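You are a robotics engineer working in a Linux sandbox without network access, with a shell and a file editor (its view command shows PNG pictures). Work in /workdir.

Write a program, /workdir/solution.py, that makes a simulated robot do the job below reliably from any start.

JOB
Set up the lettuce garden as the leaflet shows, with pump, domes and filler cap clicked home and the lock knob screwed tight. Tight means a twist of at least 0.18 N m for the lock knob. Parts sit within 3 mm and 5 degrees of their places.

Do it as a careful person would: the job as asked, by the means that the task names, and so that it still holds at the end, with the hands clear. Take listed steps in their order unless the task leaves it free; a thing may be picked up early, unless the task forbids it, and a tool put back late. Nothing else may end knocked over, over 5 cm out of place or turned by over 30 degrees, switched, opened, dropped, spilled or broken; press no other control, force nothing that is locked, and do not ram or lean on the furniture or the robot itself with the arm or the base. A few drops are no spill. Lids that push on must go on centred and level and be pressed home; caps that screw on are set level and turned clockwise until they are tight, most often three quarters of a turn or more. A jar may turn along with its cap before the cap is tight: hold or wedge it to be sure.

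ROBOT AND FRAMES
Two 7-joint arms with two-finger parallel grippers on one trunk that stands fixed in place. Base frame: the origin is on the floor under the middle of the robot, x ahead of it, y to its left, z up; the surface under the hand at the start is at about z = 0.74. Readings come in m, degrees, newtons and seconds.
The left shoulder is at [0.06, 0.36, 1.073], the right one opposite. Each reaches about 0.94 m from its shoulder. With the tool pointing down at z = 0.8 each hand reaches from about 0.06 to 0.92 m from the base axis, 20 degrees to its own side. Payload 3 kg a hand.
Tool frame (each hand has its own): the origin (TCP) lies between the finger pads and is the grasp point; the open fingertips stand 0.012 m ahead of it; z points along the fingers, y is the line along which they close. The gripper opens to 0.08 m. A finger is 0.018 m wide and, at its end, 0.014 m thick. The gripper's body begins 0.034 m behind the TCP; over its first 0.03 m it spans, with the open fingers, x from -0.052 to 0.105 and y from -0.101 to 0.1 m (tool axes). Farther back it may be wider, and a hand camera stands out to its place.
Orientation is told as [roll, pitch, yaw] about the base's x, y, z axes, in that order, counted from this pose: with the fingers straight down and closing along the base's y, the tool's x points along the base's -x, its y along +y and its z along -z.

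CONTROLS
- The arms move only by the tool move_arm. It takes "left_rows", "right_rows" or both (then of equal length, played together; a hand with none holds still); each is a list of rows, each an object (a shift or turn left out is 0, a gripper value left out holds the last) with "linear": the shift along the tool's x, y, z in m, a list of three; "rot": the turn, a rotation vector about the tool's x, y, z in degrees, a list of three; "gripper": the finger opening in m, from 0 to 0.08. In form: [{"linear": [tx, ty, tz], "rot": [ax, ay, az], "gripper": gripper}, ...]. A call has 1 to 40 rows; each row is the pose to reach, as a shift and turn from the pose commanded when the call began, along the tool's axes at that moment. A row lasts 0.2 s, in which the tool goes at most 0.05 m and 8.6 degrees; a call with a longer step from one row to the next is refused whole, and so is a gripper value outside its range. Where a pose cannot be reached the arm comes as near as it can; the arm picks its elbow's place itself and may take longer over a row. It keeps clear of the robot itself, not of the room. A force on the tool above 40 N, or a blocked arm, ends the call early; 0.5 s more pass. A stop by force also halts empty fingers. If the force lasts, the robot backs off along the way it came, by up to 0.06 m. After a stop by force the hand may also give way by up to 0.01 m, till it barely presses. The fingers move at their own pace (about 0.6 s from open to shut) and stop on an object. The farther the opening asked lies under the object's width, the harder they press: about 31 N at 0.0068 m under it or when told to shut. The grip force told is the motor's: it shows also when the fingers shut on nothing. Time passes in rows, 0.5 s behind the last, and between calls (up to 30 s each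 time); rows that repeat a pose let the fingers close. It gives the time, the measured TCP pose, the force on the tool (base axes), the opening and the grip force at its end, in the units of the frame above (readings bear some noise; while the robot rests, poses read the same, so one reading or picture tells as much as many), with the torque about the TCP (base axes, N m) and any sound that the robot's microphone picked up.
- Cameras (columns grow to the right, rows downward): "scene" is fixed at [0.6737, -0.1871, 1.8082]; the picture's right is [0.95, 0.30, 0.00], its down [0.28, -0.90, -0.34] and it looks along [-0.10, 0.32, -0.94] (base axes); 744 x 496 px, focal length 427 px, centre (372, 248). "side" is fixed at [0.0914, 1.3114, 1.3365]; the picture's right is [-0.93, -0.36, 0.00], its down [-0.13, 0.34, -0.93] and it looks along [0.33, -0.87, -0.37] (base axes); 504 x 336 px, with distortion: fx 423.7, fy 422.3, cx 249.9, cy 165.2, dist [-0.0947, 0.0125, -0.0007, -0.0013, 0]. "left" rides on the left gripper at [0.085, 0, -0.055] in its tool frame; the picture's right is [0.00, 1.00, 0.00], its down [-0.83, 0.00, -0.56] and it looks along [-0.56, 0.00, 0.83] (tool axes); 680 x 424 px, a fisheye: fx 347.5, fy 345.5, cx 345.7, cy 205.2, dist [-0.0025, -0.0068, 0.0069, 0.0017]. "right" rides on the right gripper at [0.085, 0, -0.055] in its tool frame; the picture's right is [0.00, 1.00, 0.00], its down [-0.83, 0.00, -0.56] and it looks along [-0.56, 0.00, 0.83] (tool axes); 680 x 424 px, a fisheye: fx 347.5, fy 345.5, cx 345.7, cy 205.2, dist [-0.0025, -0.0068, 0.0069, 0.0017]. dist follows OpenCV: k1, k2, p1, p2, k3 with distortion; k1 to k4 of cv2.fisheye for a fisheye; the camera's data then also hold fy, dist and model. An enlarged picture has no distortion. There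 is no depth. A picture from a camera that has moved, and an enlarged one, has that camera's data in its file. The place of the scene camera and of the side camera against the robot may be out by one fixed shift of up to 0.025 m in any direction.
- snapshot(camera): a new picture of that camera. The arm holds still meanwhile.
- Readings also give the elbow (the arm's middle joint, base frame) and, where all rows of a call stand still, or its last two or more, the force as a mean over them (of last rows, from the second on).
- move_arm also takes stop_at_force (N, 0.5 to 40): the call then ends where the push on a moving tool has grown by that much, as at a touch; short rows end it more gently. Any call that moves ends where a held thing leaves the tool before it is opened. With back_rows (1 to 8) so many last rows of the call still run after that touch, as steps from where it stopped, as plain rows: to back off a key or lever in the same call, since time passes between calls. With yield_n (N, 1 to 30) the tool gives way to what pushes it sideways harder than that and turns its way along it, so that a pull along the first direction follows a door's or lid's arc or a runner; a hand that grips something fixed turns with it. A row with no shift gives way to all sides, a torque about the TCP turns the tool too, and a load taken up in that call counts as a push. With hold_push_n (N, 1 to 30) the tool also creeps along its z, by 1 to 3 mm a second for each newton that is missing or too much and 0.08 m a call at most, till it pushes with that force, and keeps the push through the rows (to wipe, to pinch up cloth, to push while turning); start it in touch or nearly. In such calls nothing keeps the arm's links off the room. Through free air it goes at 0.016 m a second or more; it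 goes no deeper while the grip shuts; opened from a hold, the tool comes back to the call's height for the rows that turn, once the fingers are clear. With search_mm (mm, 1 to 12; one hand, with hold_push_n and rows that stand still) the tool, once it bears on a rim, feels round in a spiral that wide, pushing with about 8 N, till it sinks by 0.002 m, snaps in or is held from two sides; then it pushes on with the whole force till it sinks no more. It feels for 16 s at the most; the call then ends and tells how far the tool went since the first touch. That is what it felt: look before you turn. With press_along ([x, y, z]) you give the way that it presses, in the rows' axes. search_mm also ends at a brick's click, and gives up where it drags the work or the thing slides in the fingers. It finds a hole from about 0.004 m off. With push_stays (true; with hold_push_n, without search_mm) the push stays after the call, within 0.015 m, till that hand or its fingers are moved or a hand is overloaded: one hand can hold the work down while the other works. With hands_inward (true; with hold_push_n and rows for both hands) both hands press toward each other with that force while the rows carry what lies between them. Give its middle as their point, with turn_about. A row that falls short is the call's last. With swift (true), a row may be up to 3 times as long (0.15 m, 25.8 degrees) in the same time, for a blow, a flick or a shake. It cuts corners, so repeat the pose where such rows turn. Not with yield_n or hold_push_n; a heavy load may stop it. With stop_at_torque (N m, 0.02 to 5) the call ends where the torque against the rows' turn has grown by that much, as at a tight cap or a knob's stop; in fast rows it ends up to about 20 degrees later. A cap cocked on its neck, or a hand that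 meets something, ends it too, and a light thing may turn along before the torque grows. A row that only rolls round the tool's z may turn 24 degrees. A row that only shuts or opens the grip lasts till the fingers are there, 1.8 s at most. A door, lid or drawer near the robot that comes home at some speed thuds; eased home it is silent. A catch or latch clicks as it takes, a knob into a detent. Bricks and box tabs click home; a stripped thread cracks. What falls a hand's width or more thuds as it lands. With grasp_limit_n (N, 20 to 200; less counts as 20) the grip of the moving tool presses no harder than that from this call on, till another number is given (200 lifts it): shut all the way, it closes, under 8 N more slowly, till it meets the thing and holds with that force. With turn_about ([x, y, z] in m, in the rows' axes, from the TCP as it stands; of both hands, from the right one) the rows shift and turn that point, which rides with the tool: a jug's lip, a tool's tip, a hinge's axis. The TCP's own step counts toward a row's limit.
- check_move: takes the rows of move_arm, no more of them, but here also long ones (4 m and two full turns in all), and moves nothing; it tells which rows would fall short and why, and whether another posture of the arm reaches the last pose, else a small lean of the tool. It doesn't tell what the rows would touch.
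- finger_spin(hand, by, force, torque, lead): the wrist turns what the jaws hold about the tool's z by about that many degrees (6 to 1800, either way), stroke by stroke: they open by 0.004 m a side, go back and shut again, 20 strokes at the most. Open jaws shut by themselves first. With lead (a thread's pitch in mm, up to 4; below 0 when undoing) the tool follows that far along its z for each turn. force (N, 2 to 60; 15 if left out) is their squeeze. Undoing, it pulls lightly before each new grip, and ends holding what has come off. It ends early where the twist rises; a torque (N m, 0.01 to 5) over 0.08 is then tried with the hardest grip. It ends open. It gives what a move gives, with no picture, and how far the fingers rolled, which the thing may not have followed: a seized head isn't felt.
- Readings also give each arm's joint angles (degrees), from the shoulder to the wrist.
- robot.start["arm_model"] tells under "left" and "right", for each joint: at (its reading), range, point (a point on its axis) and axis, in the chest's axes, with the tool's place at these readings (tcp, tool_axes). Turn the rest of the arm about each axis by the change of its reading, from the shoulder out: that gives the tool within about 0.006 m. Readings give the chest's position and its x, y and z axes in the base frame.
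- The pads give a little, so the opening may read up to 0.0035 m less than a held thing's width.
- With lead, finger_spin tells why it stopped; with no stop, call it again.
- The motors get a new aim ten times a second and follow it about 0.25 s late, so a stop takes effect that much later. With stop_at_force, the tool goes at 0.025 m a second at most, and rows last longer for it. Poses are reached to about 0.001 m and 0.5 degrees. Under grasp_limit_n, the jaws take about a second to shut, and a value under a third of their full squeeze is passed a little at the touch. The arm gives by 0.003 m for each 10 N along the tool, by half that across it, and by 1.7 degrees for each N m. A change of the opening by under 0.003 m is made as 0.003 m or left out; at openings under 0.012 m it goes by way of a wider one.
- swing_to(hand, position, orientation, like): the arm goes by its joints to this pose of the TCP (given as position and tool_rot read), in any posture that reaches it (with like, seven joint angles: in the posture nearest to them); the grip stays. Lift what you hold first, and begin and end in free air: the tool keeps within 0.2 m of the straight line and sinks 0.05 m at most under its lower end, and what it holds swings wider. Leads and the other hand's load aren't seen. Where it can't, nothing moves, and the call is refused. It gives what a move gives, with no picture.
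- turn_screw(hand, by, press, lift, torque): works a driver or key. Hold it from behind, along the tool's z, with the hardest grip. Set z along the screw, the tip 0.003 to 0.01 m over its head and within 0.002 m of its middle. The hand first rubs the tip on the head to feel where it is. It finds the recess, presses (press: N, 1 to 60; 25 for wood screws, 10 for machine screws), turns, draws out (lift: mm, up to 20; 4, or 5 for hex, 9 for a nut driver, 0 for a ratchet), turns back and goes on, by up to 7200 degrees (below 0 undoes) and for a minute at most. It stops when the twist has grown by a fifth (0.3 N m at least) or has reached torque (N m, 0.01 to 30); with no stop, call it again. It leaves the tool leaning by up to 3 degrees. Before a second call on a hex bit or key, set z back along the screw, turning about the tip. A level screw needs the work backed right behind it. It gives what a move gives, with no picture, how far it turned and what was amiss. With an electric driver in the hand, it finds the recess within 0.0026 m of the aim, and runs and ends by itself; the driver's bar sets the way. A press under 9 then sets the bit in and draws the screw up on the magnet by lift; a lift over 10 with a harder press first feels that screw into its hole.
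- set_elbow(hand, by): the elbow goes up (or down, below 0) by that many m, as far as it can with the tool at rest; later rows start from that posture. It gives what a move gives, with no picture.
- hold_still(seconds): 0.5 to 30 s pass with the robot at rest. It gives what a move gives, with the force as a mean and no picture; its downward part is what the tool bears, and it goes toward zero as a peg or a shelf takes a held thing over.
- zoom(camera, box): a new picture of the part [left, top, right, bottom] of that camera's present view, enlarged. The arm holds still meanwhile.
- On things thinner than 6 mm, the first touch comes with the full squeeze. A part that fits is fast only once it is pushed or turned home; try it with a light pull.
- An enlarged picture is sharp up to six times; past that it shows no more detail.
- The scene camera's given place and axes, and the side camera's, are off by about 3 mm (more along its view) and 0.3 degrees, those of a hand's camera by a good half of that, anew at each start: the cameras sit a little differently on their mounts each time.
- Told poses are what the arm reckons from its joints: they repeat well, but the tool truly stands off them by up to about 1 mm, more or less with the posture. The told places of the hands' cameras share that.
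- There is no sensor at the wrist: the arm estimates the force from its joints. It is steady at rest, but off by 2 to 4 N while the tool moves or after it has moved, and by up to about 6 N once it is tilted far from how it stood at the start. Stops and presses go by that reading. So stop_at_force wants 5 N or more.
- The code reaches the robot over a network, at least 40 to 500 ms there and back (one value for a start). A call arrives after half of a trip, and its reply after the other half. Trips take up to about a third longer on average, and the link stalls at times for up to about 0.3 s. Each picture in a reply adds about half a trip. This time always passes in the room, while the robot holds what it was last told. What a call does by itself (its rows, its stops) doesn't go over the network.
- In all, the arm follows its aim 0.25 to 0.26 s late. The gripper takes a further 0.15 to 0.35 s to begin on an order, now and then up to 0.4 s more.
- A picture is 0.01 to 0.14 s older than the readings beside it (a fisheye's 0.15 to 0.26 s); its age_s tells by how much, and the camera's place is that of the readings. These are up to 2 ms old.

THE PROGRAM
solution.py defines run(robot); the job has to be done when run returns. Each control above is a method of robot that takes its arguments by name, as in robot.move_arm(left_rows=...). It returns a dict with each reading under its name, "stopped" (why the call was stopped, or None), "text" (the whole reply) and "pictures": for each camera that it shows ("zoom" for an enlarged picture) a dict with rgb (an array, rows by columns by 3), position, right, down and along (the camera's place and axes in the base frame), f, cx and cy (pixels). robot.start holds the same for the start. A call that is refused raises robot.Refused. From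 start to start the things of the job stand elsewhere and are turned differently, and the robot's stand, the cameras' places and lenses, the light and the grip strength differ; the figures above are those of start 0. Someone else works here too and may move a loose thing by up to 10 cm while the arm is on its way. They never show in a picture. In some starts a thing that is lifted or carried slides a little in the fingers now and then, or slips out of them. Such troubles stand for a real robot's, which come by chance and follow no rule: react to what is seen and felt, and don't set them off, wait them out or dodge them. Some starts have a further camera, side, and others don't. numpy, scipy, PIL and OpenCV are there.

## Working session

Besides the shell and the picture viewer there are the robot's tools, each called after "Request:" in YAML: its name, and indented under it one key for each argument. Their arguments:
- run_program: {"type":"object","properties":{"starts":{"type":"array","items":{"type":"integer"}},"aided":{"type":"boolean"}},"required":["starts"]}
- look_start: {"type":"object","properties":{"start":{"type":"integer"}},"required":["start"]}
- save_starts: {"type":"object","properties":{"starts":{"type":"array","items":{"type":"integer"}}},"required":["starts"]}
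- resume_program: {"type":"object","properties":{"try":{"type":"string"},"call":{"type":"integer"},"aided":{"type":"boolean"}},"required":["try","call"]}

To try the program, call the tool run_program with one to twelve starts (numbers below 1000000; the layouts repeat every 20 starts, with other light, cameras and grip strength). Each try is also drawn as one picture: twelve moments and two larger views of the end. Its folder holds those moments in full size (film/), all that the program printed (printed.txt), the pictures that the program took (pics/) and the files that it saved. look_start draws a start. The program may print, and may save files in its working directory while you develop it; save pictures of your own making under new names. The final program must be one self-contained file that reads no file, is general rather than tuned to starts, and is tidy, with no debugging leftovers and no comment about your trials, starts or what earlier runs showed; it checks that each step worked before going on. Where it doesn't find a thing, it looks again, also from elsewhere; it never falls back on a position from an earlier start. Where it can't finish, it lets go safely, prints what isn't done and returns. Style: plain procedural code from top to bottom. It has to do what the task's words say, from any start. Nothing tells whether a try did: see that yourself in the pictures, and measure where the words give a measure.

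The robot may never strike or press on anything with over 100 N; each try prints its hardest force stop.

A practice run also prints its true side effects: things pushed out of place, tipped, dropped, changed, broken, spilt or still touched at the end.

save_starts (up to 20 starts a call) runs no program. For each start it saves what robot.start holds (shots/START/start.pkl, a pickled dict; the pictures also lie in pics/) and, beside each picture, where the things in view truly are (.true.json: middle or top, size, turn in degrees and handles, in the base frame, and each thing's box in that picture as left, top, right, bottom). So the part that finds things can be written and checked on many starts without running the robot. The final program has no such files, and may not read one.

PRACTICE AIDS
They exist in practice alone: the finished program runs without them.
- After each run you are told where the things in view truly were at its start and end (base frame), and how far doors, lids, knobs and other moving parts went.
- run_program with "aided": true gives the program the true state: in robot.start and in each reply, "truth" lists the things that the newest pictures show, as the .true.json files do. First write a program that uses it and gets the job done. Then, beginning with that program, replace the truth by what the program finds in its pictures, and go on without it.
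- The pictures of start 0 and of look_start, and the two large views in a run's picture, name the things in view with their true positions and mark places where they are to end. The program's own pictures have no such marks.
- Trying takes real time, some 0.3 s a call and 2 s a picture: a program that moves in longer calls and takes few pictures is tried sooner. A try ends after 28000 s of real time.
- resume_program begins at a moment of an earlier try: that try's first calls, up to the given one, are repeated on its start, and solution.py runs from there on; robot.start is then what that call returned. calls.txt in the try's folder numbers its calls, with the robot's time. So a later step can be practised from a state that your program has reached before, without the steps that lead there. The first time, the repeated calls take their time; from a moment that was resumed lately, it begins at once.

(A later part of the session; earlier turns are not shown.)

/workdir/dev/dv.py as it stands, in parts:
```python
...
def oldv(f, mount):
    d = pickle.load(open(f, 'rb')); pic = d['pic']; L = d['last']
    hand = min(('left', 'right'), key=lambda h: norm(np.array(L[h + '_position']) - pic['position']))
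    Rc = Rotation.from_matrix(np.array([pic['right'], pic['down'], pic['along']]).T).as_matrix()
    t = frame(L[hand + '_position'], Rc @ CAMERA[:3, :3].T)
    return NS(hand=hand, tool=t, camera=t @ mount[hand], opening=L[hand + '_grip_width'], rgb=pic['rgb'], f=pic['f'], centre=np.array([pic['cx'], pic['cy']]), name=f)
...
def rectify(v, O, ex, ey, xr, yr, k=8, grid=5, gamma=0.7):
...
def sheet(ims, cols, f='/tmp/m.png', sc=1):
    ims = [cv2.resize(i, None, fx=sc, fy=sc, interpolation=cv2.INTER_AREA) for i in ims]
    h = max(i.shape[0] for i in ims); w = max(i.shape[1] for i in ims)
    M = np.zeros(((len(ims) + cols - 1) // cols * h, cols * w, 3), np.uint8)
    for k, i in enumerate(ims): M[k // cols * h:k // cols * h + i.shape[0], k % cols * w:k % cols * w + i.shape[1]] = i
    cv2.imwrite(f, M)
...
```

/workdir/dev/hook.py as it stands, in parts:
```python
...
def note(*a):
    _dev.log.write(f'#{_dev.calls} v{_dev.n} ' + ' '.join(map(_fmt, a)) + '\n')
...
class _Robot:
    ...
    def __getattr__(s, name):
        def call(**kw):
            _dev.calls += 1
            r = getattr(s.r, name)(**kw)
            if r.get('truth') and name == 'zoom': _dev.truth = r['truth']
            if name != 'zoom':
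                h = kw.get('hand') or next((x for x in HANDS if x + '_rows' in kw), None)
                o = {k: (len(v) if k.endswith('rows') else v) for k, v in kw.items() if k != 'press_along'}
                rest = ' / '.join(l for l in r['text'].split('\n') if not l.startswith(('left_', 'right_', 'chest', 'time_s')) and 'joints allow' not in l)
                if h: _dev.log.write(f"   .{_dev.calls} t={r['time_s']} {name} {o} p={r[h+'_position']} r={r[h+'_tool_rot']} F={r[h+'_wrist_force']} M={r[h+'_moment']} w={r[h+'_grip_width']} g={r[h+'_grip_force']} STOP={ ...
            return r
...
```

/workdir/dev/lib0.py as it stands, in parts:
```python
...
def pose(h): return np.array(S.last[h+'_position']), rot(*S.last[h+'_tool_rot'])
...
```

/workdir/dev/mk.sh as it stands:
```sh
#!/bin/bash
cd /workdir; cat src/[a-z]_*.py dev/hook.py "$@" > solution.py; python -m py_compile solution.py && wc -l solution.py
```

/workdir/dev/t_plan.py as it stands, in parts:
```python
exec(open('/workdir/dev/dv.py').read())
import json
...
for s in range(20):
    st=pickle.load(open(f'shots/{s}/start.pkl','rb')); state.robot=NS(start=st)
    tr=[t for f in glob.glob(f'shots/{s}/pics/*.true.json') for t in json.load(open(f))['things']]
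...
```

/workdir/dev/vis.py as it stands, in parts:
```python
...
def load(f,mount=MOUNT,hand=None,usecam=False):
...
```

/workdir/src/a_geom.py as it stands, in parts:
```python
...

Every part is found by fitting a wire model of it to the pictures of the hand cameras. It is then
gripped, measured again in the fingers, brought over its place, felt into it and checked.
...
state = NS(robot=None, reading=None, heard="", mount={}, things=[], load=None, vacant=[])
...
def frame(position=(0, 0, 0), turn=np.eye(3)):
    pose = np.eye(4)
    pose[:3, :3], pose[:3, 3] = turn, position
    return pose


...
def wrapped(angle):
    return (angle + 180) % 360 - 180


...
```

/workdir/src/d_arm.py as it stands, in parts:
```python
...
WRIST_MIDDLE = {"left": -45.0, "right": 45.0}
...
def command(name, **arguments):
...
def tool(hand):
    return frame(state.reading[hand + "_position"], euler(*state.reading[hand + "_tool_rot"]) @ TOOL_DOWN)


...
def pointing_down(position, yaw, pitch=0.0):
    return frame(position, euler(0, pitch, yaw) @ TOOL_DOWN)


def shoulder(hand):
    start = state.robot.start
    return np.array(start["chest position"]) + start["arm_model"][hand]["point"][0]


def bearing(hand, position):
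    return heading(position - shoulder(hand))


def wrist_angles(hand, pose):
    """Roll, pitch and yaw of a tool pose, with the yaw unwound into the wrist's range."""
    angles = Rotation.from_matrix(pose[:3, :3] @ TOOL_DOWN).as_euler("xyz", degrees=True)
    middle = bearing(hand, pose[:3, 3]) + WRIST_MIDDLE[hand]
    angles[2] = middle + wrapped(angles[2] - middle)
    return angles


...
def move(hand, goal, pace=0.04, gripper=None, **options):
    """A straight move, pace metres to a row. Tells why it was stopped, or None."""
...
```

```bash
cd /workdir/runs; tail -9 015_start58/log.txt | cut -c1-330; echo; grep -h "^   .\(7[0-9]\|8[0-9]\) " 015_start59/log.txt | grep move_arm | cut -c1-200; tail -3 015_start58/calls.txt | cut -c1-600; ls 015_start58 | head -80 | tr '\n' ' '
```

```text
   .58 t=78.1 move_arm {'left_rows': 9} p=[0.6241, 0.5025, 1.1617] r=[0.0, -0.1, -29.8] F=[0.0, -1.3, -1.1] M=[0.26, -0.12, 0.0] w=0.0799 g=0.2 STOP=None | 
   .61 t=81.9 move_arm {'left_rows': 9} p=[0.3733, 0.5016, 1.1623] r=[0.0, 0.0, -29.8] F=[1.8, 0.7, -1.8] M=[0.05, 0.07, 0.12] w=0.0799 g=0.0 STOP=None | 
   .64 t=85.7 move_arm {'left_rows': 9} p=[0.372, 0.2318, 1.162] r=[0.2, 0.2, -30.1] F=[0.9, 1.0, -1.1] M=[0.02, 0.09, -0.05] w=0.0799 g=0.0 STOP=None | 
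   .67 t=89.5 move_arm {'left_rows': 9} p=[0.6245, 0.2316, 1.1616] r=[0.1, 0.2, -30.1] F=[-2.0, 0.1, -2.4] M=[-0.02, -0.35, -0.01] w=0.0799 g=0.0 STOP=None | 
   .70 t=93.5 move_arm {'left_rows': 10} p=[0.3793, 0.4199, 1.1632] r=[0.2, -0.2, -0.1] F=[1.1, 0.0, -1.1] M=[0.17, 0.14, 0.01] w=0.0799 g=0.0 STOP=None | 
   .71 t=94.3 move_arm {'left_rows': 1} p=[0.3809, 0.4198, 1.1299] r=[0.1, 0.4, -0.1] F=[-0.9, 1.3, -0.4] M=[-0.11, -0.26, 0.19] w=0.0799 g=0.0 STOP=None | 
   .73 t=96.3 move_arm {'right_rows': 1} p=[0.3804, -0.38, 1.1622] r=[0.2, -0.3, 0.1] F=[-0.5, -0.3, -0.3] M=[0.05, -0.07, -0.07] w=0.0799 g=0.0 STOP=None | 
   .74 t=98.8 move_arm {'right_rows': 9} p=[0.6239, -0.3917, 1.1609] r=[0.1, 0.1, 29.7] F=[-1.5, 0.4, 0.8] M=[-0.13, -0.2, -0.02] w=0.0799 g=0.0 STOP=None | 
   .77 t=102.3 move_arm {'right_rows': 9} p=[0.4335, -0.3917, 1.1614] r=[-0.6, 0.2, 30.1] F=[-0.6, 0.4, 0.8] M=[0.04, -0.21, 0.09] w=0.0799 g=0.0 STOP=stopped in row 8 (right hand): the arm was blocked; the commanded pose is now the measured one | the right forearm leant on something, up to 25 N / stops so far: 1 / stopped in ro

   .70 t=90.5 move_arm {'left_rows': 10} p=[0.3799, 0.42, 1.1616] r=[0.0, -0.3, -0.1] F=[-1.5, 0.0, 0.8] M=[0.11, 0.06, 0.04] w=0.08 g=0.1 STOP=None | 
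   .71 t=91.3 move_arm {'left_rows': 1} p=[0.3804, 0.4201, 1.1311] r=[-0.2, 0.1, 0.2] F=[-3.0, 1.0, 2.4] M=[-0.04, -0.19, 0.08] w=0.08 g=0.1 STOP=None | 
   .73 t=93.3 move_arm {'right_rows': 1} p=[0.3805, -0.3793, 1.1618] r=[0.1, 0.0, -0.2] F=[-0.7, -0.2, 1.0] M=[0.22, -0.05, -0.05] w=0.08 g=0.1 STOP=None | 
   .74 t=95.8 move_arm {'right_rows': 9} p=[0.6237, -0.3919, 1.1616] r=[0.2, 0.1, 30.0] F=[-1.6, 0.6, 0.4] M=[0.07, -0.21, 0.05] w=0.08 g=0.1 STOP=None | 
   .77 t=99.6 move_arm {'right_rows': 9} p=[0.3733, -0.3916, 1.1617] r=[-0.3, 0.1, 29.9] F=[-0.1, 0.2, 0.6] M=[0.1, -0.01, 0.05] w=0.08 g=0.0 STOP=None | 
   .80 t=103.3 move_arm {'right_rows': 9} p=[0.3732, -0.1415, 1.1629] r=[0.1, 0.1, 30.3] F=[-0.9, -0.2, -0.2] M=[0.23, -0.11, 0.08] w=0.08 g=0.1 STOP=None | 
   .83 t=107.1 move_arm {'right_rows': 9} p=[0.6235, -0.1427, 1.1628] r=[0.0, -0.1, 29.9] F=[-1.6, 0.6, 0.6] M=[0.13, -0.14, 0.08] w=0.08 g=0.2 STOP=None | 
75 100.0 s hold_still
76 100.1 s zoom
77 102.3 s move_arm
calls.txt film film.png log.txt pics printed.txt solution.py truth.pkl v001_glance.jpg v001_glance.pkl v002_glance.jpg v002_glance.pkl v003_glance.jpg v003_glance.pkl v004_glance.jpg v004_glance.pkl v005_glance.jpg v005_glance.pkl v006_glance.jpg v006_glance.pkl v007_glance.jpg v007_glance.pkl v008_glance.jpg v008_glance.pkl v009_glance.jpg v009_glance.pkl v010_glance.jpg v010_glance.pkl v011_glance.jpg v011_glance.pkl v012_glance.jpg v012_glance.pkl v013_glance.jpg v013_glance.pkl v014_glance.jpg v014_glance.pkl v015_glance.jpg v015_glance.pkl v016_glance.jpg v016_glance.pkl v017_glance.jpg v017_glance.pkl 
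```

View /workdir/runs/015_start58/film.png

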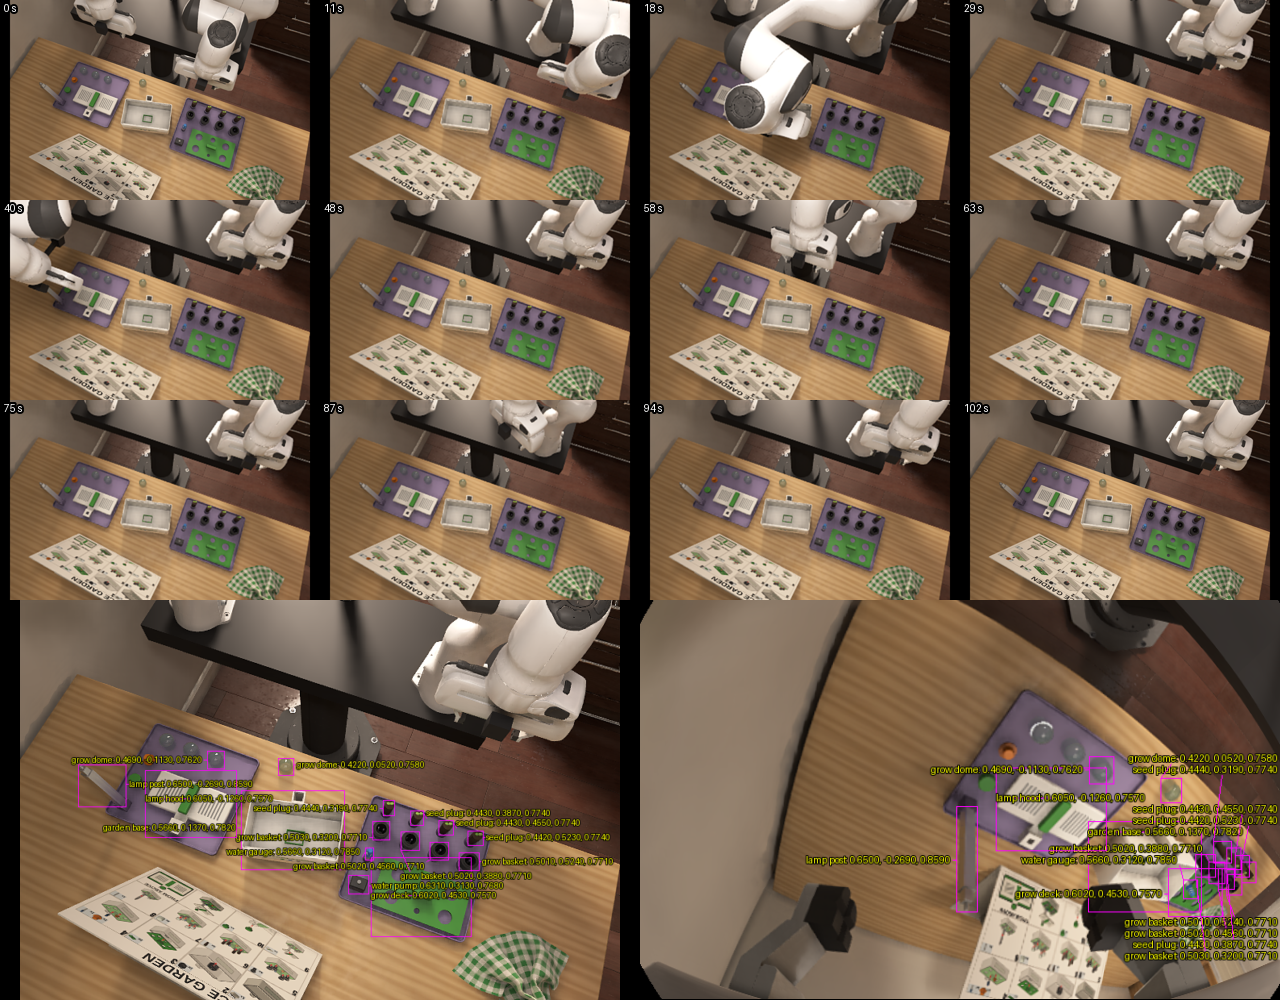

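```bash
cd /workdir; tail -1 runs/015_start58/log.txt | cut -c300-900; ls shots/18 shots/18/pics; cat > /tmp/t.py <<'E'
exec(open('/workdir/dev/dv.py').read())
ims=[]
for s in range(20):
    st=pickle.load(open(f'shots/{s}/start.pkl','rb')); p=st['pictures']['scene']
    v=NS(camera=frame(p['position'],np.array([p['right'],p['down'],p['along']]).T),rgb=p['rgb'],f=p['f'],centre=np.array([p['cx'],p['cy']]))
    im=rectify(v,[0,0,.74],[0,1,0],[-1,0,0],(-900,900),(-1150,-100),k=.175,grid=100)
    cv2.putText(im,str(s),(4,170),0,.7,(0,0,255),2); ims.append(im)
sheet(ims,4)
E
OMP_NUM_THREADS=1 python /tmp/t.py
```

```text
stops so far: 1 / stopped in row 8 (right hand): the arm was blocked; the commanded pose is now the measured one
shots/18:
pics
start.pkl

shots/18/pics:
000_left.json
000_left.png
000_left.true.json
000_right.json
000_right.png
000_right.true.json
000_scene.json
000_scene.png
000_scene.true.json
000_side.json
000_side.png
000_side.true.json
```

View /tmp/m.png

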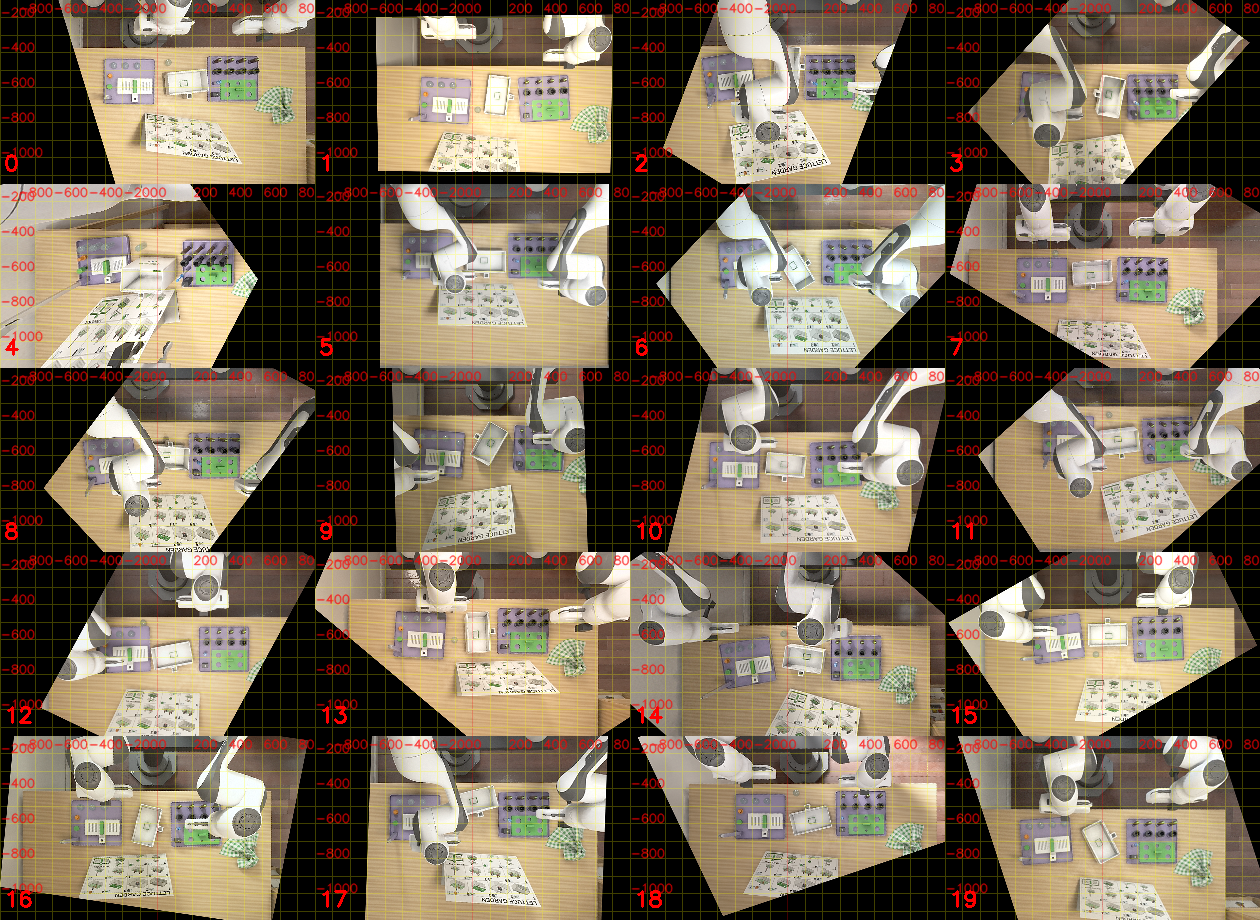

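```bash
cd /workdir; python - <<'E'
import pickle
for s in range(20):
    st=pickle.load(open(f'shots/{s}/start.pkl','rb'))
    print(s, st['right_position'], st['right_tool_rot'], st['right_elbow'], st['right_joint angles'], '|', st['left_position'], st['left_elbow'])
for k,v in st['arm_model']['right'].items(): print(k,v)
s=open('dev/hook.py').read()
s=s.replace("""g={r[h+'_grip_force']} STOP""","""g={r[h+'_grip_force']} E={r[h+'_elbow']} J={[round(a) for a in r[h+'_joint angles']]} STOP""")
open('dev/hook.py','w').write(s)
E
cat > /tmp/m.py <<'E'

def run(robot):
    state.robot, state.reading = _Robot(robot), robot.start
    state.robot.start = {**robot.start, 'arm_model': {h: {'point': [[0.06, s * .36, 0]]} for h, s in (('left', 1), ('right', -1))}}
    h = 'right'
    note(state.reading['right_elbow'], state.reading['right_joint angles'], state.reading['left_elbow'], state.reading['left_joint angles'])
    command('set_elbow', hand=h, by=0.2)
    command('set_elbow', hand=h, by=0.2)
    for p, yaw in (([.5, -.39, 1.16], 30), ([.37, -.39, 1.16], 30), ([.37, -.14, 1.16], 30), ([.62, -.14, 1.16], 30), ([.38, -.38, 1.13], 0), ([.38, -.38, 1.13], 90), ([.38, -.38, 1.13], 170), ([.38, -.38, 1.13], -80), ([.38, -.38, 1.13], 0)):
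        move(h, pointing_down(p, yaw))
    command('set_elbow', hand=h, by=0.2)
    command('set_elbow', hand='left', by=0.2)
E
dev/mk.sh /tmp/m.py
```

```text
0 [0.4076, -0.0496, 1.0768] [0.0, 0.0, 0.0] [0.0531, -0.3478, 1.3989] [31.9, -14.3, 9.4, 133.4, 2.6, 60.8, 39.7] | [0.4146, 0.3045, 1.1024] [-0.0561, 0.3628, 1.3782]
1 [0.4066, -0.0561, 1.0628] [0.0, 0.0, 0.0] [0.053, -0.3479, 1.3988] [31.2, -14.5, 9.6, 135.7, 2.8, 58.6, 39.0] | [0.4852, 0.4174, 1.0186] [0.0499, 0.355, 1.3991]
2 [0.6204, -0.2308, 1.0084] [0.0, 0.0, 0.1] [0.185, -0.335, 1.3738] [8.5, 8.3, 4.6, 117.6, -0.8, 54.1, 13.5] | [0.5374, 0.2271, 1.0317] [0.105, 0.3431, 1.3959]
3 [0.6327, -0.2347, 1.0538] [0.0, 0.0, 0.0] [0.1801, -0.337, 1.3761] [7.8, 7.4, 4.7, 111.7, -0.7, 60.8, 12.7] | [0.5688, 0.3163, 1.0378] [0.1188, 0.3541, 1.3939]
4 [0.5307, -0.2292, 1.0224] [0.0, 0.0, 0.0] [0.1019, -0.3438, 1.3959] [9.8, -6.8, 5.6, 134.0, 0.8, 52.7, 14.9] | [0.5851, 0.2803, 1.0361] [0.1381, 0.348, 1.39]
5 [0.5608, -0.1403, 1.0098] [0.0, 0.0, 0.0] [0.1552, -0.3201, 1.3831] [18.7, 3.8, 5.0, 123.4, -0.4, 52.9, 24.0] | [0.5835, 0.3158, 1.088] [0.1172, 0.354, 1.395]
6 [0.4974, -0.2051, 1.0407] [0.0, 0.0, 0.0] [0.0701, -0.3482, 1.399] [12.3, -12.3, 7.0, 137.1, 1.8, 55.2, 18.1] | [0.5263, 0.2949, 1.0386] [0.08, 0.3521, 1.3988]
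7 [0.5472, -0.2963, 1.053] [-0.1, -0.1, 0.1] [0.095, -0.3529, 1.3979] [4.2, -8.5, 3.2, 131.1, 0.5, 57.3, 7.0] | [0.535, 0.1293, 1.0679] [0.118, 0.33, 1.3933]
8 [0.6309, -0.1507, 1.007] [0.0, 0.0, 0.0] [0.208, -0.3112, 1.3601] [15.6, 13.8, 4.8, 110.2, -1.4, 56.1, 21.0] | [0.6218, 0.3045, 1.1076] [0.1501, 0.3511, 1.3872]
9 [0.6403, -0.158, 1.0411] [0.0, 0.0, 0.0] [0.2042, -0.316, 1.363] [14.0, 12.9, 5.6, 106.3, -1.5, 60.9, 20.1] | [0.4957, 0.4162, 1.0228] [0.058, 0.3561, 1.4001]
10 [0.5483, -0.1887, 1.0503] [0.1, 0.0, -0.1] [0.1172, -0.3381, 1.3938] [14.3, -3.9, 4.9, 126.4, 0.5, 57.4, 19.0] | [0.6406, 0.2511, 1.0528] [0.1851, 0.3401, 1.374]
11 [0.4993, -0.1407, 1.0969] [0.0, 0.0, 0.0] [0.0768, -0.3452, 1.399] [21.0, -10.8, 5.3, 126.9, 1.1, 63.9, 25.7] | [0.4617, 0.3899, 1.0538] [0.0062, 0.3541, 1.395]
12 [0.6801, -0.1584, 1.0142] [0.0, 0.0, 0.0] [0.2418, -0.3082, 1.339] [14.0, 20.8, 4.6, 98.8, -1.9, 60.4, 19.2] | [0.4494, 0.2556, 1.0419] [0.0081, 0.3542, 1.3949]
13 [0.5178, -0.1905, 1.0183] [0.0, 0.0, 0.0] [0.1021, -0.3409, 1.3959] [15.0, -6.5, 5.2, 134.4, 0.8, 52.0, 19.8] | [0.5832, 0.2929, 1.1028] [0.1149, 0.352, 1.395]
14 [0.5042, -0.1827, 1.0407] [0.0, 0.1, 0.0] [0.084, -0.3448, 1.3981] [16.0, -9.8, 5.6, 134.4, 1.2, 55.4, 20.9] | [0.4975, 0.2743, 1.0879] [0.037, 0.3519, 1.3989]
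15 [0.5871, -0.2457, 1.0509] [0.0, 0.0, 0.0] [0.139, -0.343, 1.3891] [7.6, -0.2, 4.6, 121.9, 0.1, 58.3, 12.2] | [0.4689, 0.2674, 1.046] [0.0239, 0.353, 1.398]
16 [0.4936, -0.2158, 1.057] [0.0, 0.1, -0.1] [0.0572, -0.3492, 1.3989] [9.9, -14.7, 8.1, 136.9, 2.5, 57.8, 16.6] | [0.6165, 0.1819, 1.0951] [0.1668, 0.328, 1.3798]
17 [0.6282, -0.2421, 1.0052] [0.0, 0.0, 0.0] [0.1912, -0.3369, 1.3709] [7.1, 9.5, 4.8, 116.6, -1.0, 54.0, 12.4] | [0.5239, 0.2735, 1.0326] [0.0829, 0.3508, 1.399]
18 [0.4063, -0.0538, 1.1036] [-0.1, 0.0, 0.1] [0.0447, -0.355, 1.399] [32.4, -16.2, 8.4, 131.2, 2.5, 64.9, 39.3] | [0.4253, 0.3823, 1.044] [-0.0289, 0.347, 1.3871]
19 [0.5947, -0.2084, 1.0319] [0.0, 0.0, 0.1] [0.1589, -0.3339, 1.383] [10.5, 3.7, 5.4, 120.0, -0.4, 56.3, 16.1] | [0.5518, 0.22, 1.036] [0.1179, 0.3422, 1.394]
at [10.55, 3.67, 5.37, 120.0, -0.43, 56.34, 16.09]
range [[-164.0, 164.0], [-99.0, 99.0], [-164.0, 164.0], [6.0, 174.0], [-164.0, 164.0], [-33.0, 179.0], [-209.0, 119.0]]
point [[0.06, -0.36, 0.0], [0.06, -0.36, 0.0], [0.0799, -0.3563, 0.3154], [0.159, -0.3337, 0.3101], [0.5102, -0.2327, 0.166], [0.5102, -0.2327, 0.166], [0.5947, -0.2083, 0.059]]
axis [[0.0, 0.0, 1.0], [-0.1831, 0.9831, 0.0], [0.0629, 0.0117, 0.998], [-0.2741, 0.9617, 0.006], [0.7996, 0.2314, -0.5541], [-0.2781, 0.9606, -0.0002], [0.0002, -0.0002, -1.0]]
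slides [False, False, False, False, False, False, False]
tcp [0.5947, -0.2083, -0.041]
tool_axes [[-1.0, -0.0009, -0.0002], [-0.0009, 1.0, -0.0002], [0.0002, -0.0002, -1.0]]
965 solution.py
```

Request:
resume_program:
  try: "015_start58"
  call: 75

```text
start 58: the program ran to its end; ended at 127 s after 13 calls; force stops 0; side effects: none; picture: runs/016_start58/film.png
truly, at the start (base frame, m): garden base middle [0.566, 0.137, 0.782], turned 103.0 degrees; grow deck middle [0.602, 0.453, 0.757], turned -89.0 degrees; water gauge middle [0.566, 0.312, 0.785], turned -89.0 degrees; grow basket middle [0.501, 0.524, 0.771], turned -89.0 degrees; seed plug middle [0.442, 0.523, 0.774], turned -89.0 degrees; grow basket middle [0.502, 0.456, 0.771], turned -89.0 degrees; seed plug middle [0.443, 0.455, 0.774], turned -89.0 degrees; grow basket middle [0.502, 0.388, 0.771], turned -89.0 degrees; seed plug middle [0.443, 0.387, 0.774], turned -89.0 degrees; grow basket middle [0.503, 0.32, 0.771], turned -89.0 degrees; seed plug middle [0.444, 0.319, 0.774], turned -89.0 degrees; lamp post middle [0.65, -0.269, 0.859], turned -90.0 degrees; lamp hood middle [0.605, -0.126, 0.757], turned -90.0 degrees; water pump middle [0.631, 0.313, 0.768], turned -89.0 degrees; grow dome middle [0.422, 0.052, 0.758], turned -86.0 degrees; grow dome middle [0.469, -0.113, 0.762], turned -90.0 degrees
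truly, at the end (base frame, m): garden base middle [0.566, 0.137, 0.782], turned 103.0 degrees; grow deck middle [0.602, 0.453, 0.757], turned -89.0 degrees; water gauge middle [0.566, 0.312, 0.785], turned -89.0 degrees; grow basket middle [0.501, 0.524, 0.771], turned -89.0 degrees; seed plug middle [0.442, 0.523, 0.774], turned -89.0 degrees; grow basket middle [0.502, 0.456, 0.771], turned -89.0 degrees; seed plug middle [0.443, 0.455, 0.774], turned -89.0 degrees; grow basket middle [0.502, 0.388, 0.771], turned -89.0 degrees; seed plug middle [0.443, 0.387, 0.774], turned -89.0 degrees; grow basket middle [0.503, 0.32, 0.771], turned -89.0 degrees; seed plug middle [0.444, 0.319, 0.774], turned -89.0 degrees; lamp post middle [0.65, -0.269, 0.859], turned -90.0 degrees; lamp hood middle [0.605, -0.126, 0.757], turned -90.0 degrees; water pump middle [0.631, 0.313, 0.768], turned -89.0 degrees; grow dome middle [0.422, 0.052, 0.758], turned -86.0 degrees; grow dome middle [0.469, -0.113, 0.762], turned -90.0 degrees
```

```bash
cd /workdir; sed 's/ F=.* E=/ E=/' runs/016_start58/log.txt | cut -c1-330
```

```text
#0 v0 [0.1449, -0.3631, 1.3879] [43.2, 0.6, -46.6, 104.7, 0.4, 74.9, -33.1] [-0.0967, 0.3828, 1.3591] [2.8, -43.3, -10.7, 148.1, -7.7, 75.2, -3.1]
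   .1 t=100.9 set_elbow {'hand': 'right', 'by': 0.2} p=[0.6241, -0.3916, 1.1607] r=[0.0, 0.1, 29.6] E=[0.1449, -0.3631, 1.3879] J=[43, 1, -47, 105, 0, 75, -33] STOP=None | right hand out of reach, approached as far as the arm can: row 1
   .2 t=101.8 set_elbow {'hand': 'right', 'by': 0.2} p=[0.6241, -0.3916, 1.1607] r=[0.0, 0.1, 29.6] E=[0.1449, -0.3631, 1.3879] J=[43, 1, -47, 105, 0, 75, -33] STOP=None | right hand out of reach, approached as far as the arm can: row 1
   .3 t=103.6 move_arm {'right_rows': 6} p=[0.499, -0.3911, 1.1598] r=[-0.1, 0.1, 30.1] E=[0.023, -0.456, 1.3831] J=[40, -28, -37, 128, -17, 76, -19] STOP=None | 
   .4 t=105.9 move_arm {'right_rows': 6} p=[0.4337, -0.3902, 1.1595] r=[-0.3, 0.2, 30.3] E=[-0.04, -0.468, 1.3641] J=[32, -39, -28, 137, -18, 79, -18] STOP=stopped in row 5 (right hand): the arm was blocked; the commanded pose is now the measured one | the right forearm leant on something, up to 36 N / hardest press of base, tru
   .5 t=108.3 move_arm {'right_rows': 9} p=[0.3698, -0.1397, 1.1598] r=[-0.2, 0.2, 30.1] E=[-0.0091, -0.434, 1.384] J=[42, -32, -6, 137, -3, 76, 8] STOP=None | hardest press of base, trunk or arm so far: 33 N / stops so far: 1
   .6 t=110.7 move_arm {'right_rows': 9} p=[0.6202, -0.1411, 1.1596] r=[0.0, 0.1, 29.7] E=[0.1699, -0.3081, 1.3759] J=[35, 7, -15, 96, 2, 77, -10] STOP=None | hardest press of base, trunk or arm so far: 33 N / stops so far: 1
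   .7 t=113.5 move_arm {'right_rows': 11} p=[0.3805, -0.3802, 1.1285] r=[0.6, -0.3, 0.4] E=[-0.0961, -0.453, 1.3449] J=[22, -47, -20, 149, -15, 76, 10] STOP=None | hardest press of base, trunk or arm so far: 33 N / stops so far: 1
   .8 t=115.4 move_arm {'right_rows': 14} p=[0.3802, -0.3797, 1.129] r=[0.1, 0.1, 30.8] E=[-0.0891, -0.4812, 1.337] J=[29, -49, -25, 148, -19, 78, -15] STOP=stopped in row 7 (right hand): the arm was blocked (forearm on something outside); the commanded pose is now the measured one | the right forearm leant on something, up to 1
   .9 t=117.6 move_arm {'right_rows': 21} p=[0.3806, -0.3828, 1.1283] r=[-0.3, 0.3, 33.6] E=[-0.092, -0.4671, 1.3419] J=[25, -48, -23, 148, -18, 78, -20] STOP=stopped in row 3 (right hand): the arm was blocked (forearm on something outside); the commanded pose is now the measured one | the right forearm leant on something, up to
   .10 t=121.8 move_arm {'right_rows': 18} p=[0.3801, -0.38, 1.1295] r=[-0.1, 0.1, -80.3] E=[-0.0989, -0.349, 1.3581] J=[-4, -44, 0, 149, 0, 75, 77] STOP=None | hardest press of base, trunk or arm so far: 48 N / stops so far: 3
   .11 t=125.0 move_arm {'right_rows': 13} p=[0.38, -0.3801, 1.1302] r=[0.1, 0.1, 0.6] E=[-0.0972, -0.4329, 1.35] J=[17, -46, -16, 149, -12, 76, 8] STOP=None | hardest press of base, trunk or arm so far: 48 N / stops so far: 3
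   .12 t=126.1 set_elbow {'hand': 'right', 'by': 0.2} p=[0.38, -0.3798, 1.1301] r=[0.1, 0.1, 0.4] E=[-0.1, -0.3962, 1.3561] J=[8, -44, -9, 149, -7, 75, 3] STOP=None | right hand out of reach, approached as far as the arm can: row 1 / hardest press of base, trunk or arm so far: 48 N / stops so far: 3
   .13 t=127.0 set_elbow {'hand': 'left', 'by': 0.2} p=[0.3807, 0.4196, 1.1295] r=[0.1, 0.4, -0.1] E=[-0.0967, 0.3828, 1.3591] J=[3, -43, -11, 148, -8, 75, -3] STOP=None | left hand out of reach, approached as far as the arm can: row 1 / hardest press of base, trunk or arm so far: 48 N / stops so far: 3
```

```bash
cd /workdir; cat > /tmp/m.py <<'E'

def swing(hand, pose):
    roll, pitch, yaw = wrist_angles(hand, pose)
    side, ahead, joints = np.sign(WRIST_MIDDLE[hand]), bearing(hand, pose[:3, 3]), state.reading[hand + "_joint angles"]
    like = [side * ahead, joints[1], 0, joints[3], 0, joints[5], side * (ahead - yaw)]
    note('want', pose[:3, 3], wrist_angles(hand, pose), np.round(like))
    try: command("swing_to", hand=hand, position=pose[:3, 3].tolist(), orientation=[roll, pitch, wrapped(yaw)], like=[float(a) for a in like])
    except Trouble as t: note(t)
def run(robot):
    state.robot, state.reading = _Robot(robot), robot.start
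    state.robot.start = {**robot.start, 'arm_model': {h: {'point': [[0.06, s * .36, 0]]} for h, s in (('left', 1), ('right', -1))}}
    h = 'right'
    swing(h, tool(h))
    swing(h, pointing_down([.38, -.38, 1.13], 0))
    swing(h, pointing_down([.38, -.38, 1.13], 170))
    swing(h, pointing_down([.38, -.38, 1.13], -90))
    swing(h, pointing_down([.55, -.1, 1.05], 0))
    swing(h, pointing_down([.55, -.1, 1.05], 150, 24))
    swing(h, pointing_down([.55, -.1, 1.05], 0, 0))
    command('move_arm', right_rows=[{'rot': [0, 0, -20 * k]} for k in range(1, 7)])
    command('move_arm', right_rows=[{'rot': [0, 0, 20 * k]} for k in range(1, 7)])
    move(h, pointing_down([.52, -.1, .86], 0))
    swing(h, pointing_down([.52, -.1, .86], 90))
    swing(h, pointing_down([.52, -.1, .86], 0))
    move(h, pointing_down([.52, -.1, 1.1], 0))
    swing(h, pointing_down([.38, -.38, 1.13], 0))
    h = 'left'
    swing(h, pointing_down([.6, .1, 1.1], -150))
    swing(h, pointing_down([.75, .3, 1.1], 60, 10))
    swing(h, pointing_down([.38, .42, 1.13], 0))
E
dev/mk.sh /tmp/m.py
```

```text
983 solution.py
```

Request:
resume_program:
  try: "015_start58"
  call: 75

```text
start 58: the program ran to its end; ended at 155 s after 17 calls; force stops 0; side effects: none; picture: runs/017_start58/film.png
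truly, at the start (base frame, m): garden base middle [0.566, 0.137, 0.782], turned 103.0 degrees; grow deck middle [0.602, 0.453, 0.757], turned -89.0 degrees; water gauge middle [0.566, 0.312, 0.785], turned -89.0 degrees; grow basket middle [0.501, 0.524, 0.771], turned -89.0 degrees; seed plug middle [0.442, 0.523, 0.774], turned -89.0 degrees; grow basket middle [0.502, 0.456, 0.771], turned -89.0 degrees; seed plug middle [0.443, 0.455, 0.774], turned -89.0 degrees; grow basket middle [0.502, 0.388, 0.771], turned -89.0 degrees; seed plug middle [0.443, 0.387, 0.774], turned -89.0 degrees; grow basket middle [0.503, 0.32, 0.771], turned -89.0 degrees; seed plug middle [0.444, 0.319, 0.774], turned -89.0 degrees; lamp post middle [0.65, -0.269, 0.859], turned -90.0 degrees; lamp hood middle [0.605, -0.126, 0.757], turned -90.0 degrees; water pump middle [0.631, 0.313, 0.768], turned -89.0 degrees; grow dome middle [0.422, 0.052, 0.758], turned -86.0 degrees; grow dome middle [0.469, -0.113, 0.762], turned -90.0 degrees
truly, at the end (base frame, m): garden base middle [0.566, 0.137, 0.782], turned 103.0 degrees; grow deck middle [0.602, 0.453, 0.757], turned -89.0 degrees; water gauge middle [0.566, 0.312, 0.785], turned -89.0 degrees; grow basket middle [0.501, 0.524, 0.771], turned -89.0 degrees; seed plug middle [0.442, 0.523, 0.774], turned -89.0 degrees; grow basket middle [0.502, 0.456, 0.771], turned -89.0 degrees; seed plug middle [0.443, 0.455, 0.774], turned -89.0 degrees; grow basket middle [0.502, 0.388, 0.771], turned -89.0 degrees; seed plug middle [0.443, 0.387, 0.774], turned -89.0 degrees; grow basket middle [0.503, 0.32, 0.771], turned -89.0 degrees; seed plug middle [0.444, 0.319, 0.774], turned -89.0 degrees; lamp post middle [0.65, -0.269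, 0.859], turned -90.0 degrees; lamp hood middle [0.605, -0.126, 0.757], turned -90.0 degrees; water pump middle [0.631, 0.313, 0.768], turned -89.0 degrees; grow dome middle [0.422, 0.052, 0.758], turned -86.0 degrees; grow dome middle [0.469, -0.113, 0.762], turned -90.0 degrees
```

```bash
cd /workdir; sed 's/ F=.* E=/ E=/; s/{.*}//' runs/017_start58/log.txt | cut -c1-330
```

```text
#0 v0 want [0.6241, -0.3916, 1.1607] [ 0.   0.1 29.6] [ -3.   1.   0. 105.   0.  75. -33.]
   .1 t=102.1 swing_to  p=[0.6241, -0.3916, 1.1608] r=[0.0, 0.1, 29.6] E=[0.1449, -0.3631, 1.3879] J=[43, 1, -47, 105, 0, 75, -33] STOP=None | 
#1 v0 want [0.38, -0.38, 1.13] [0. 0. 0.] [ -4.   1.   0. 105.   0.  75.  -4.]
   .2 t=104.2 swing_to  p=[0.38, -0.3803, 1.1293] r=[0.1, -0.1, -0.1] E=[-0.1, -0.3501, 1.358] J=[-4, -44, 0, 149, 0, 75, -4] STOP=None | 
#2 v0 want [0.38, -0.38, 1.13] [  0.   0. 170.] [  -4.  -44.    0.  149.    0.   75. -174.]
   .3 t=109.0 swing_to  p=[0.3802, -0.38, 1.1296] r=[0.1, 0.0, 170.1] E=[-0.1, -0.3611, 1.358] J=[-1, -44, -2, 149, -2, 75, -172] STOP=None | 
#3 v0 want [0.38, -0.38, 1.13] [  0.   0. -90.] [ -4. -44.   0. 149.   0.  75.  86.]
   .4 t=115.8 swing_to  p=[0.3799, -0.3796, 1.1297] r=[0.0, 0.1, -89.9] E=[-0.099, -0.3482, 1.358] J=[-4, -44, 0, 149, 0, 75, 86] STOP=None | 
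#4 v0 want [0.55, -0.1, 1.05] [0. 0. 0.] [ 28. -44.   0. 149.   0.  75.  28.]
   .5 t=118.8 swing_to  p=[0.5502, -0.1002, 1.0501] r=[0.2, 0.1, 0.1] E=[0.1451, -0.316, 1.385] J=[22, 2, 5, 119, 0, 59, 28] STOP=None | 
#5 v0 want [0.55, -0.1, 1.05] [  0.  24. 150.] [  28.    2.    0.  119.    0.   59. -122.]
   .6 t=122.6 swing_to  p=[0.5493, -0.1009, 1.0507] r=[-0.1, 24.0, 150.1] E=[0.116, -0.3172, 1.3919] J=[6, -2, 26, 128, -28, 46, -99] STOP=None | 
#6 v0 want [0.55, -0.1, 1.05] [0. 0. 0.] [ 28.  -2.   0. 128.   0.  46.  28.]
   .7 t=126.3 swing_to  p=[0.5502, -0.1009, 1.05] r=[0.0, 0.1, -0.1] E=[0.1449, -0.3159, 1.3851] J=[23, 2, 5, 119, 0, 59, 28] STOP=None | 
   .8 t=128.2 move_arm  p=[0.55, -0.1008, 1.0501] r=[0.2, 0.1, 120.6] E=[0.1452, -0.317, 1.385] J=[20, 2, 8, 119, -1, 59, -92] STOP=None | 
   .9 t=130.0 move_arm  p=[0.5501, -0.1011, 1.0502] r=[0.1, 0.0, -0.3] E=[0.1452, -0.317, 1.385] J=[22, 2, 6, 119, 0, 59, 28] STOP=None | 
   .10 t=132.0 move_arm  p=[0.5194, -0.1001, 0.8599] r=[0.1, 0.0, 0.2] E=[0.2091, -0.279, 1.3521] J=[28, 17, 2, 132, -1, 31, 30] STOP=None | 
#10 v0 want [0.52, -0.1, 0.86] [ 0.  0. 90.] [ 29.  17.   0. 132.   0.  31. -61.]
   .11 t=135.7 swing_to  p=[0.5198, -0.1004, 0.8602] r=[-0.2, -0.2, 89.8] E=[0.2068, -0.2759, 1.3521] J=[30, 17, 0, 132, 0, 31, -61] STOP=None | 
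#11 v0 want [0.52, -0.1, 0.86] [0. 0. 0.] [ 29.  17.   0. 132.   0.  31.  29.]
   .12 t=138.6 swing_to  p=[0.5199, -0.1001, 0.8603] r=[0.0, -0.1, -0.1] E=[0.2069, -0.275, 1.3523] J=[31, 17, -1, 132, 1, 31, 29] STOP=None | 
   .13 t=140.8 move_arm  p=[0.5207, -0.1003, 1.0999] r=[-0.1, 0.1, 0.0] E=[0.1112, -0.332, 1.3941] J=[30, -4, 0, 119, 0, 65, 29] STOP=None | 
#13 v0 want [0.38, -0.38, 1.13] [0. 0. 0.] [ -4.  -4.   0. 119.   0.  65.  -4.]
   .14 t=142.7 swing_to  p=[0.3799, -0.3803, 1.1298] r=[0.0, -0.1, 0.0] E=[-0.0999, -0.351, 1.3579] J=[-3, -44, 0, 149, 0, 75, -4] STOP=None | 
#14 v0 want [0.6, 0.1, 1.1] [   0.    0. -150.] [  26.  -43.    0.  148.    0.   75. -124.]
   .15 t=146.4 swing_to  p=[0.5996, 0.0998, 1.0999] r=[0.0, 0.1, -150.0] E=[0.172, 0.307, 1.3749] J=[24, 8, 2, 104, 0, 68, -124] STOP=None | 
#15 v0 want [0.75, 0.3, 1.1] [ 0. 10. 60.] [  5.   8.   0. 104.   0.  68.  65.]
   .16 t=151.6 swing_to  p=[0.7501, 0.3002, 1.1003] r=[0.0, 10.0, 60.0] E=[0.288, 0.358, 1.3069] J=[-1, 30, 5, 72, 6, 83, 62] STOP=None | 
#16 v0 want [0.38, 0.42, 1.13] [0. 0. 0.] [-11.  30.   0.  72.   0.  83. -11.]
   .17 t=154.5 swing_to  p=[0.3798, 0.4202, 1.1301] r=[0.0, 0.0, 0.1] E=[-0.066, 0.2399, 1.3491] J=[-35, -46, 19, 148, 14, 76, -24] STOP=None | 
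```

```bash
cd /workdir; cat > /tmp/t.py <<'E'
import numpy as np
L1,L2=.3266,.3928
def ik(r,z):
    r=r-.088; h=z+.207-1.073; d=np.hypot(r,h)
    a=np.arctan2(h,r)+np.arccos((L1**2+d*d-L2**2)/(2*L1*d)); b=np.arccos((L1**2+L2**2-d*d)/(2*L1*L2))
    return np.array([a,a+b-np.pi])
def fk(q): return L1*np.cos(q[0])+L2*np.cos(q[1])+.088, L1*np.sin(q[0])+L2*np.sin(q[1])+1.073-.207
for z in (.85,.95,1.05,1.15):
  for r0,r1 in ((.33,.55),(.33,.72),(.45,.6),(.5,.74)):
    a,b=ik(r0,z),ik(r1,z); P=np.array([fk(a+(b-a)*t) for t in np.linspace(0,1,11)])
    print(z,r0,r1,'dz',((P[:,1]-z)*1e3).round()[[2,5,8]],'dr',((P[:,0]-np.linspace(r0,r1,11))*1e3).round()[[2,5,8]])
E
python /tmp/t.py
```

```text
0.85 0.33 0.55 dz [4. 6. 4.] dr [3. 5. 4.]
0.85 0.33 0.72 dz [11. 17. 10.] dr [17. 30. 21.]
0.85 0.45 0.6 dz [1. 2. 1.] dr [2. 4. 3.]
0.85 0.5 0.74 dz [3. 4. 2.] dr [11. 19. 13.]
0.95 0.33 0.55 dz [11. 17. 11.] dr [0. 2. 2.]
0.95 0.33 0.72 dz [30. 46. 28.] dr [10. 22. 17.]
0.95 0.45 0.6 dz [4. 5. 3.] dr [2. 3. 2.]
0.95 0.5 0.74 dz [ 8. 13.  8.] dr [10. 18. 12.]
1.05 0.33 0.55 dz [13. 20. 13.] dr [-2. -1.  0.]
1.05 0.33 0.72 dz [39. 60. 37.] dr [ 4. 14. 14.]
1.05 0.45 0.6 dz [5. 8. 5.] dr [1. 2. 1.]
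1.05 0.5 0.74 dz [13. 20. 12.] dr [10. 17. 12.]
1.15 0.33 0.55 dz [12. 20. 13.] dr [-2. -2. -1.]
1.15 0.33 0.72 dz [44. 68. 42.] dr [ 3. 15. 15.]
1.15 0.45 0.6 dz [6. 9. 5.] dr [1. 1. 1.]
1.15 0.5 0.74 dz [20. 30. 18.] dr [14. 24. 17.]
```

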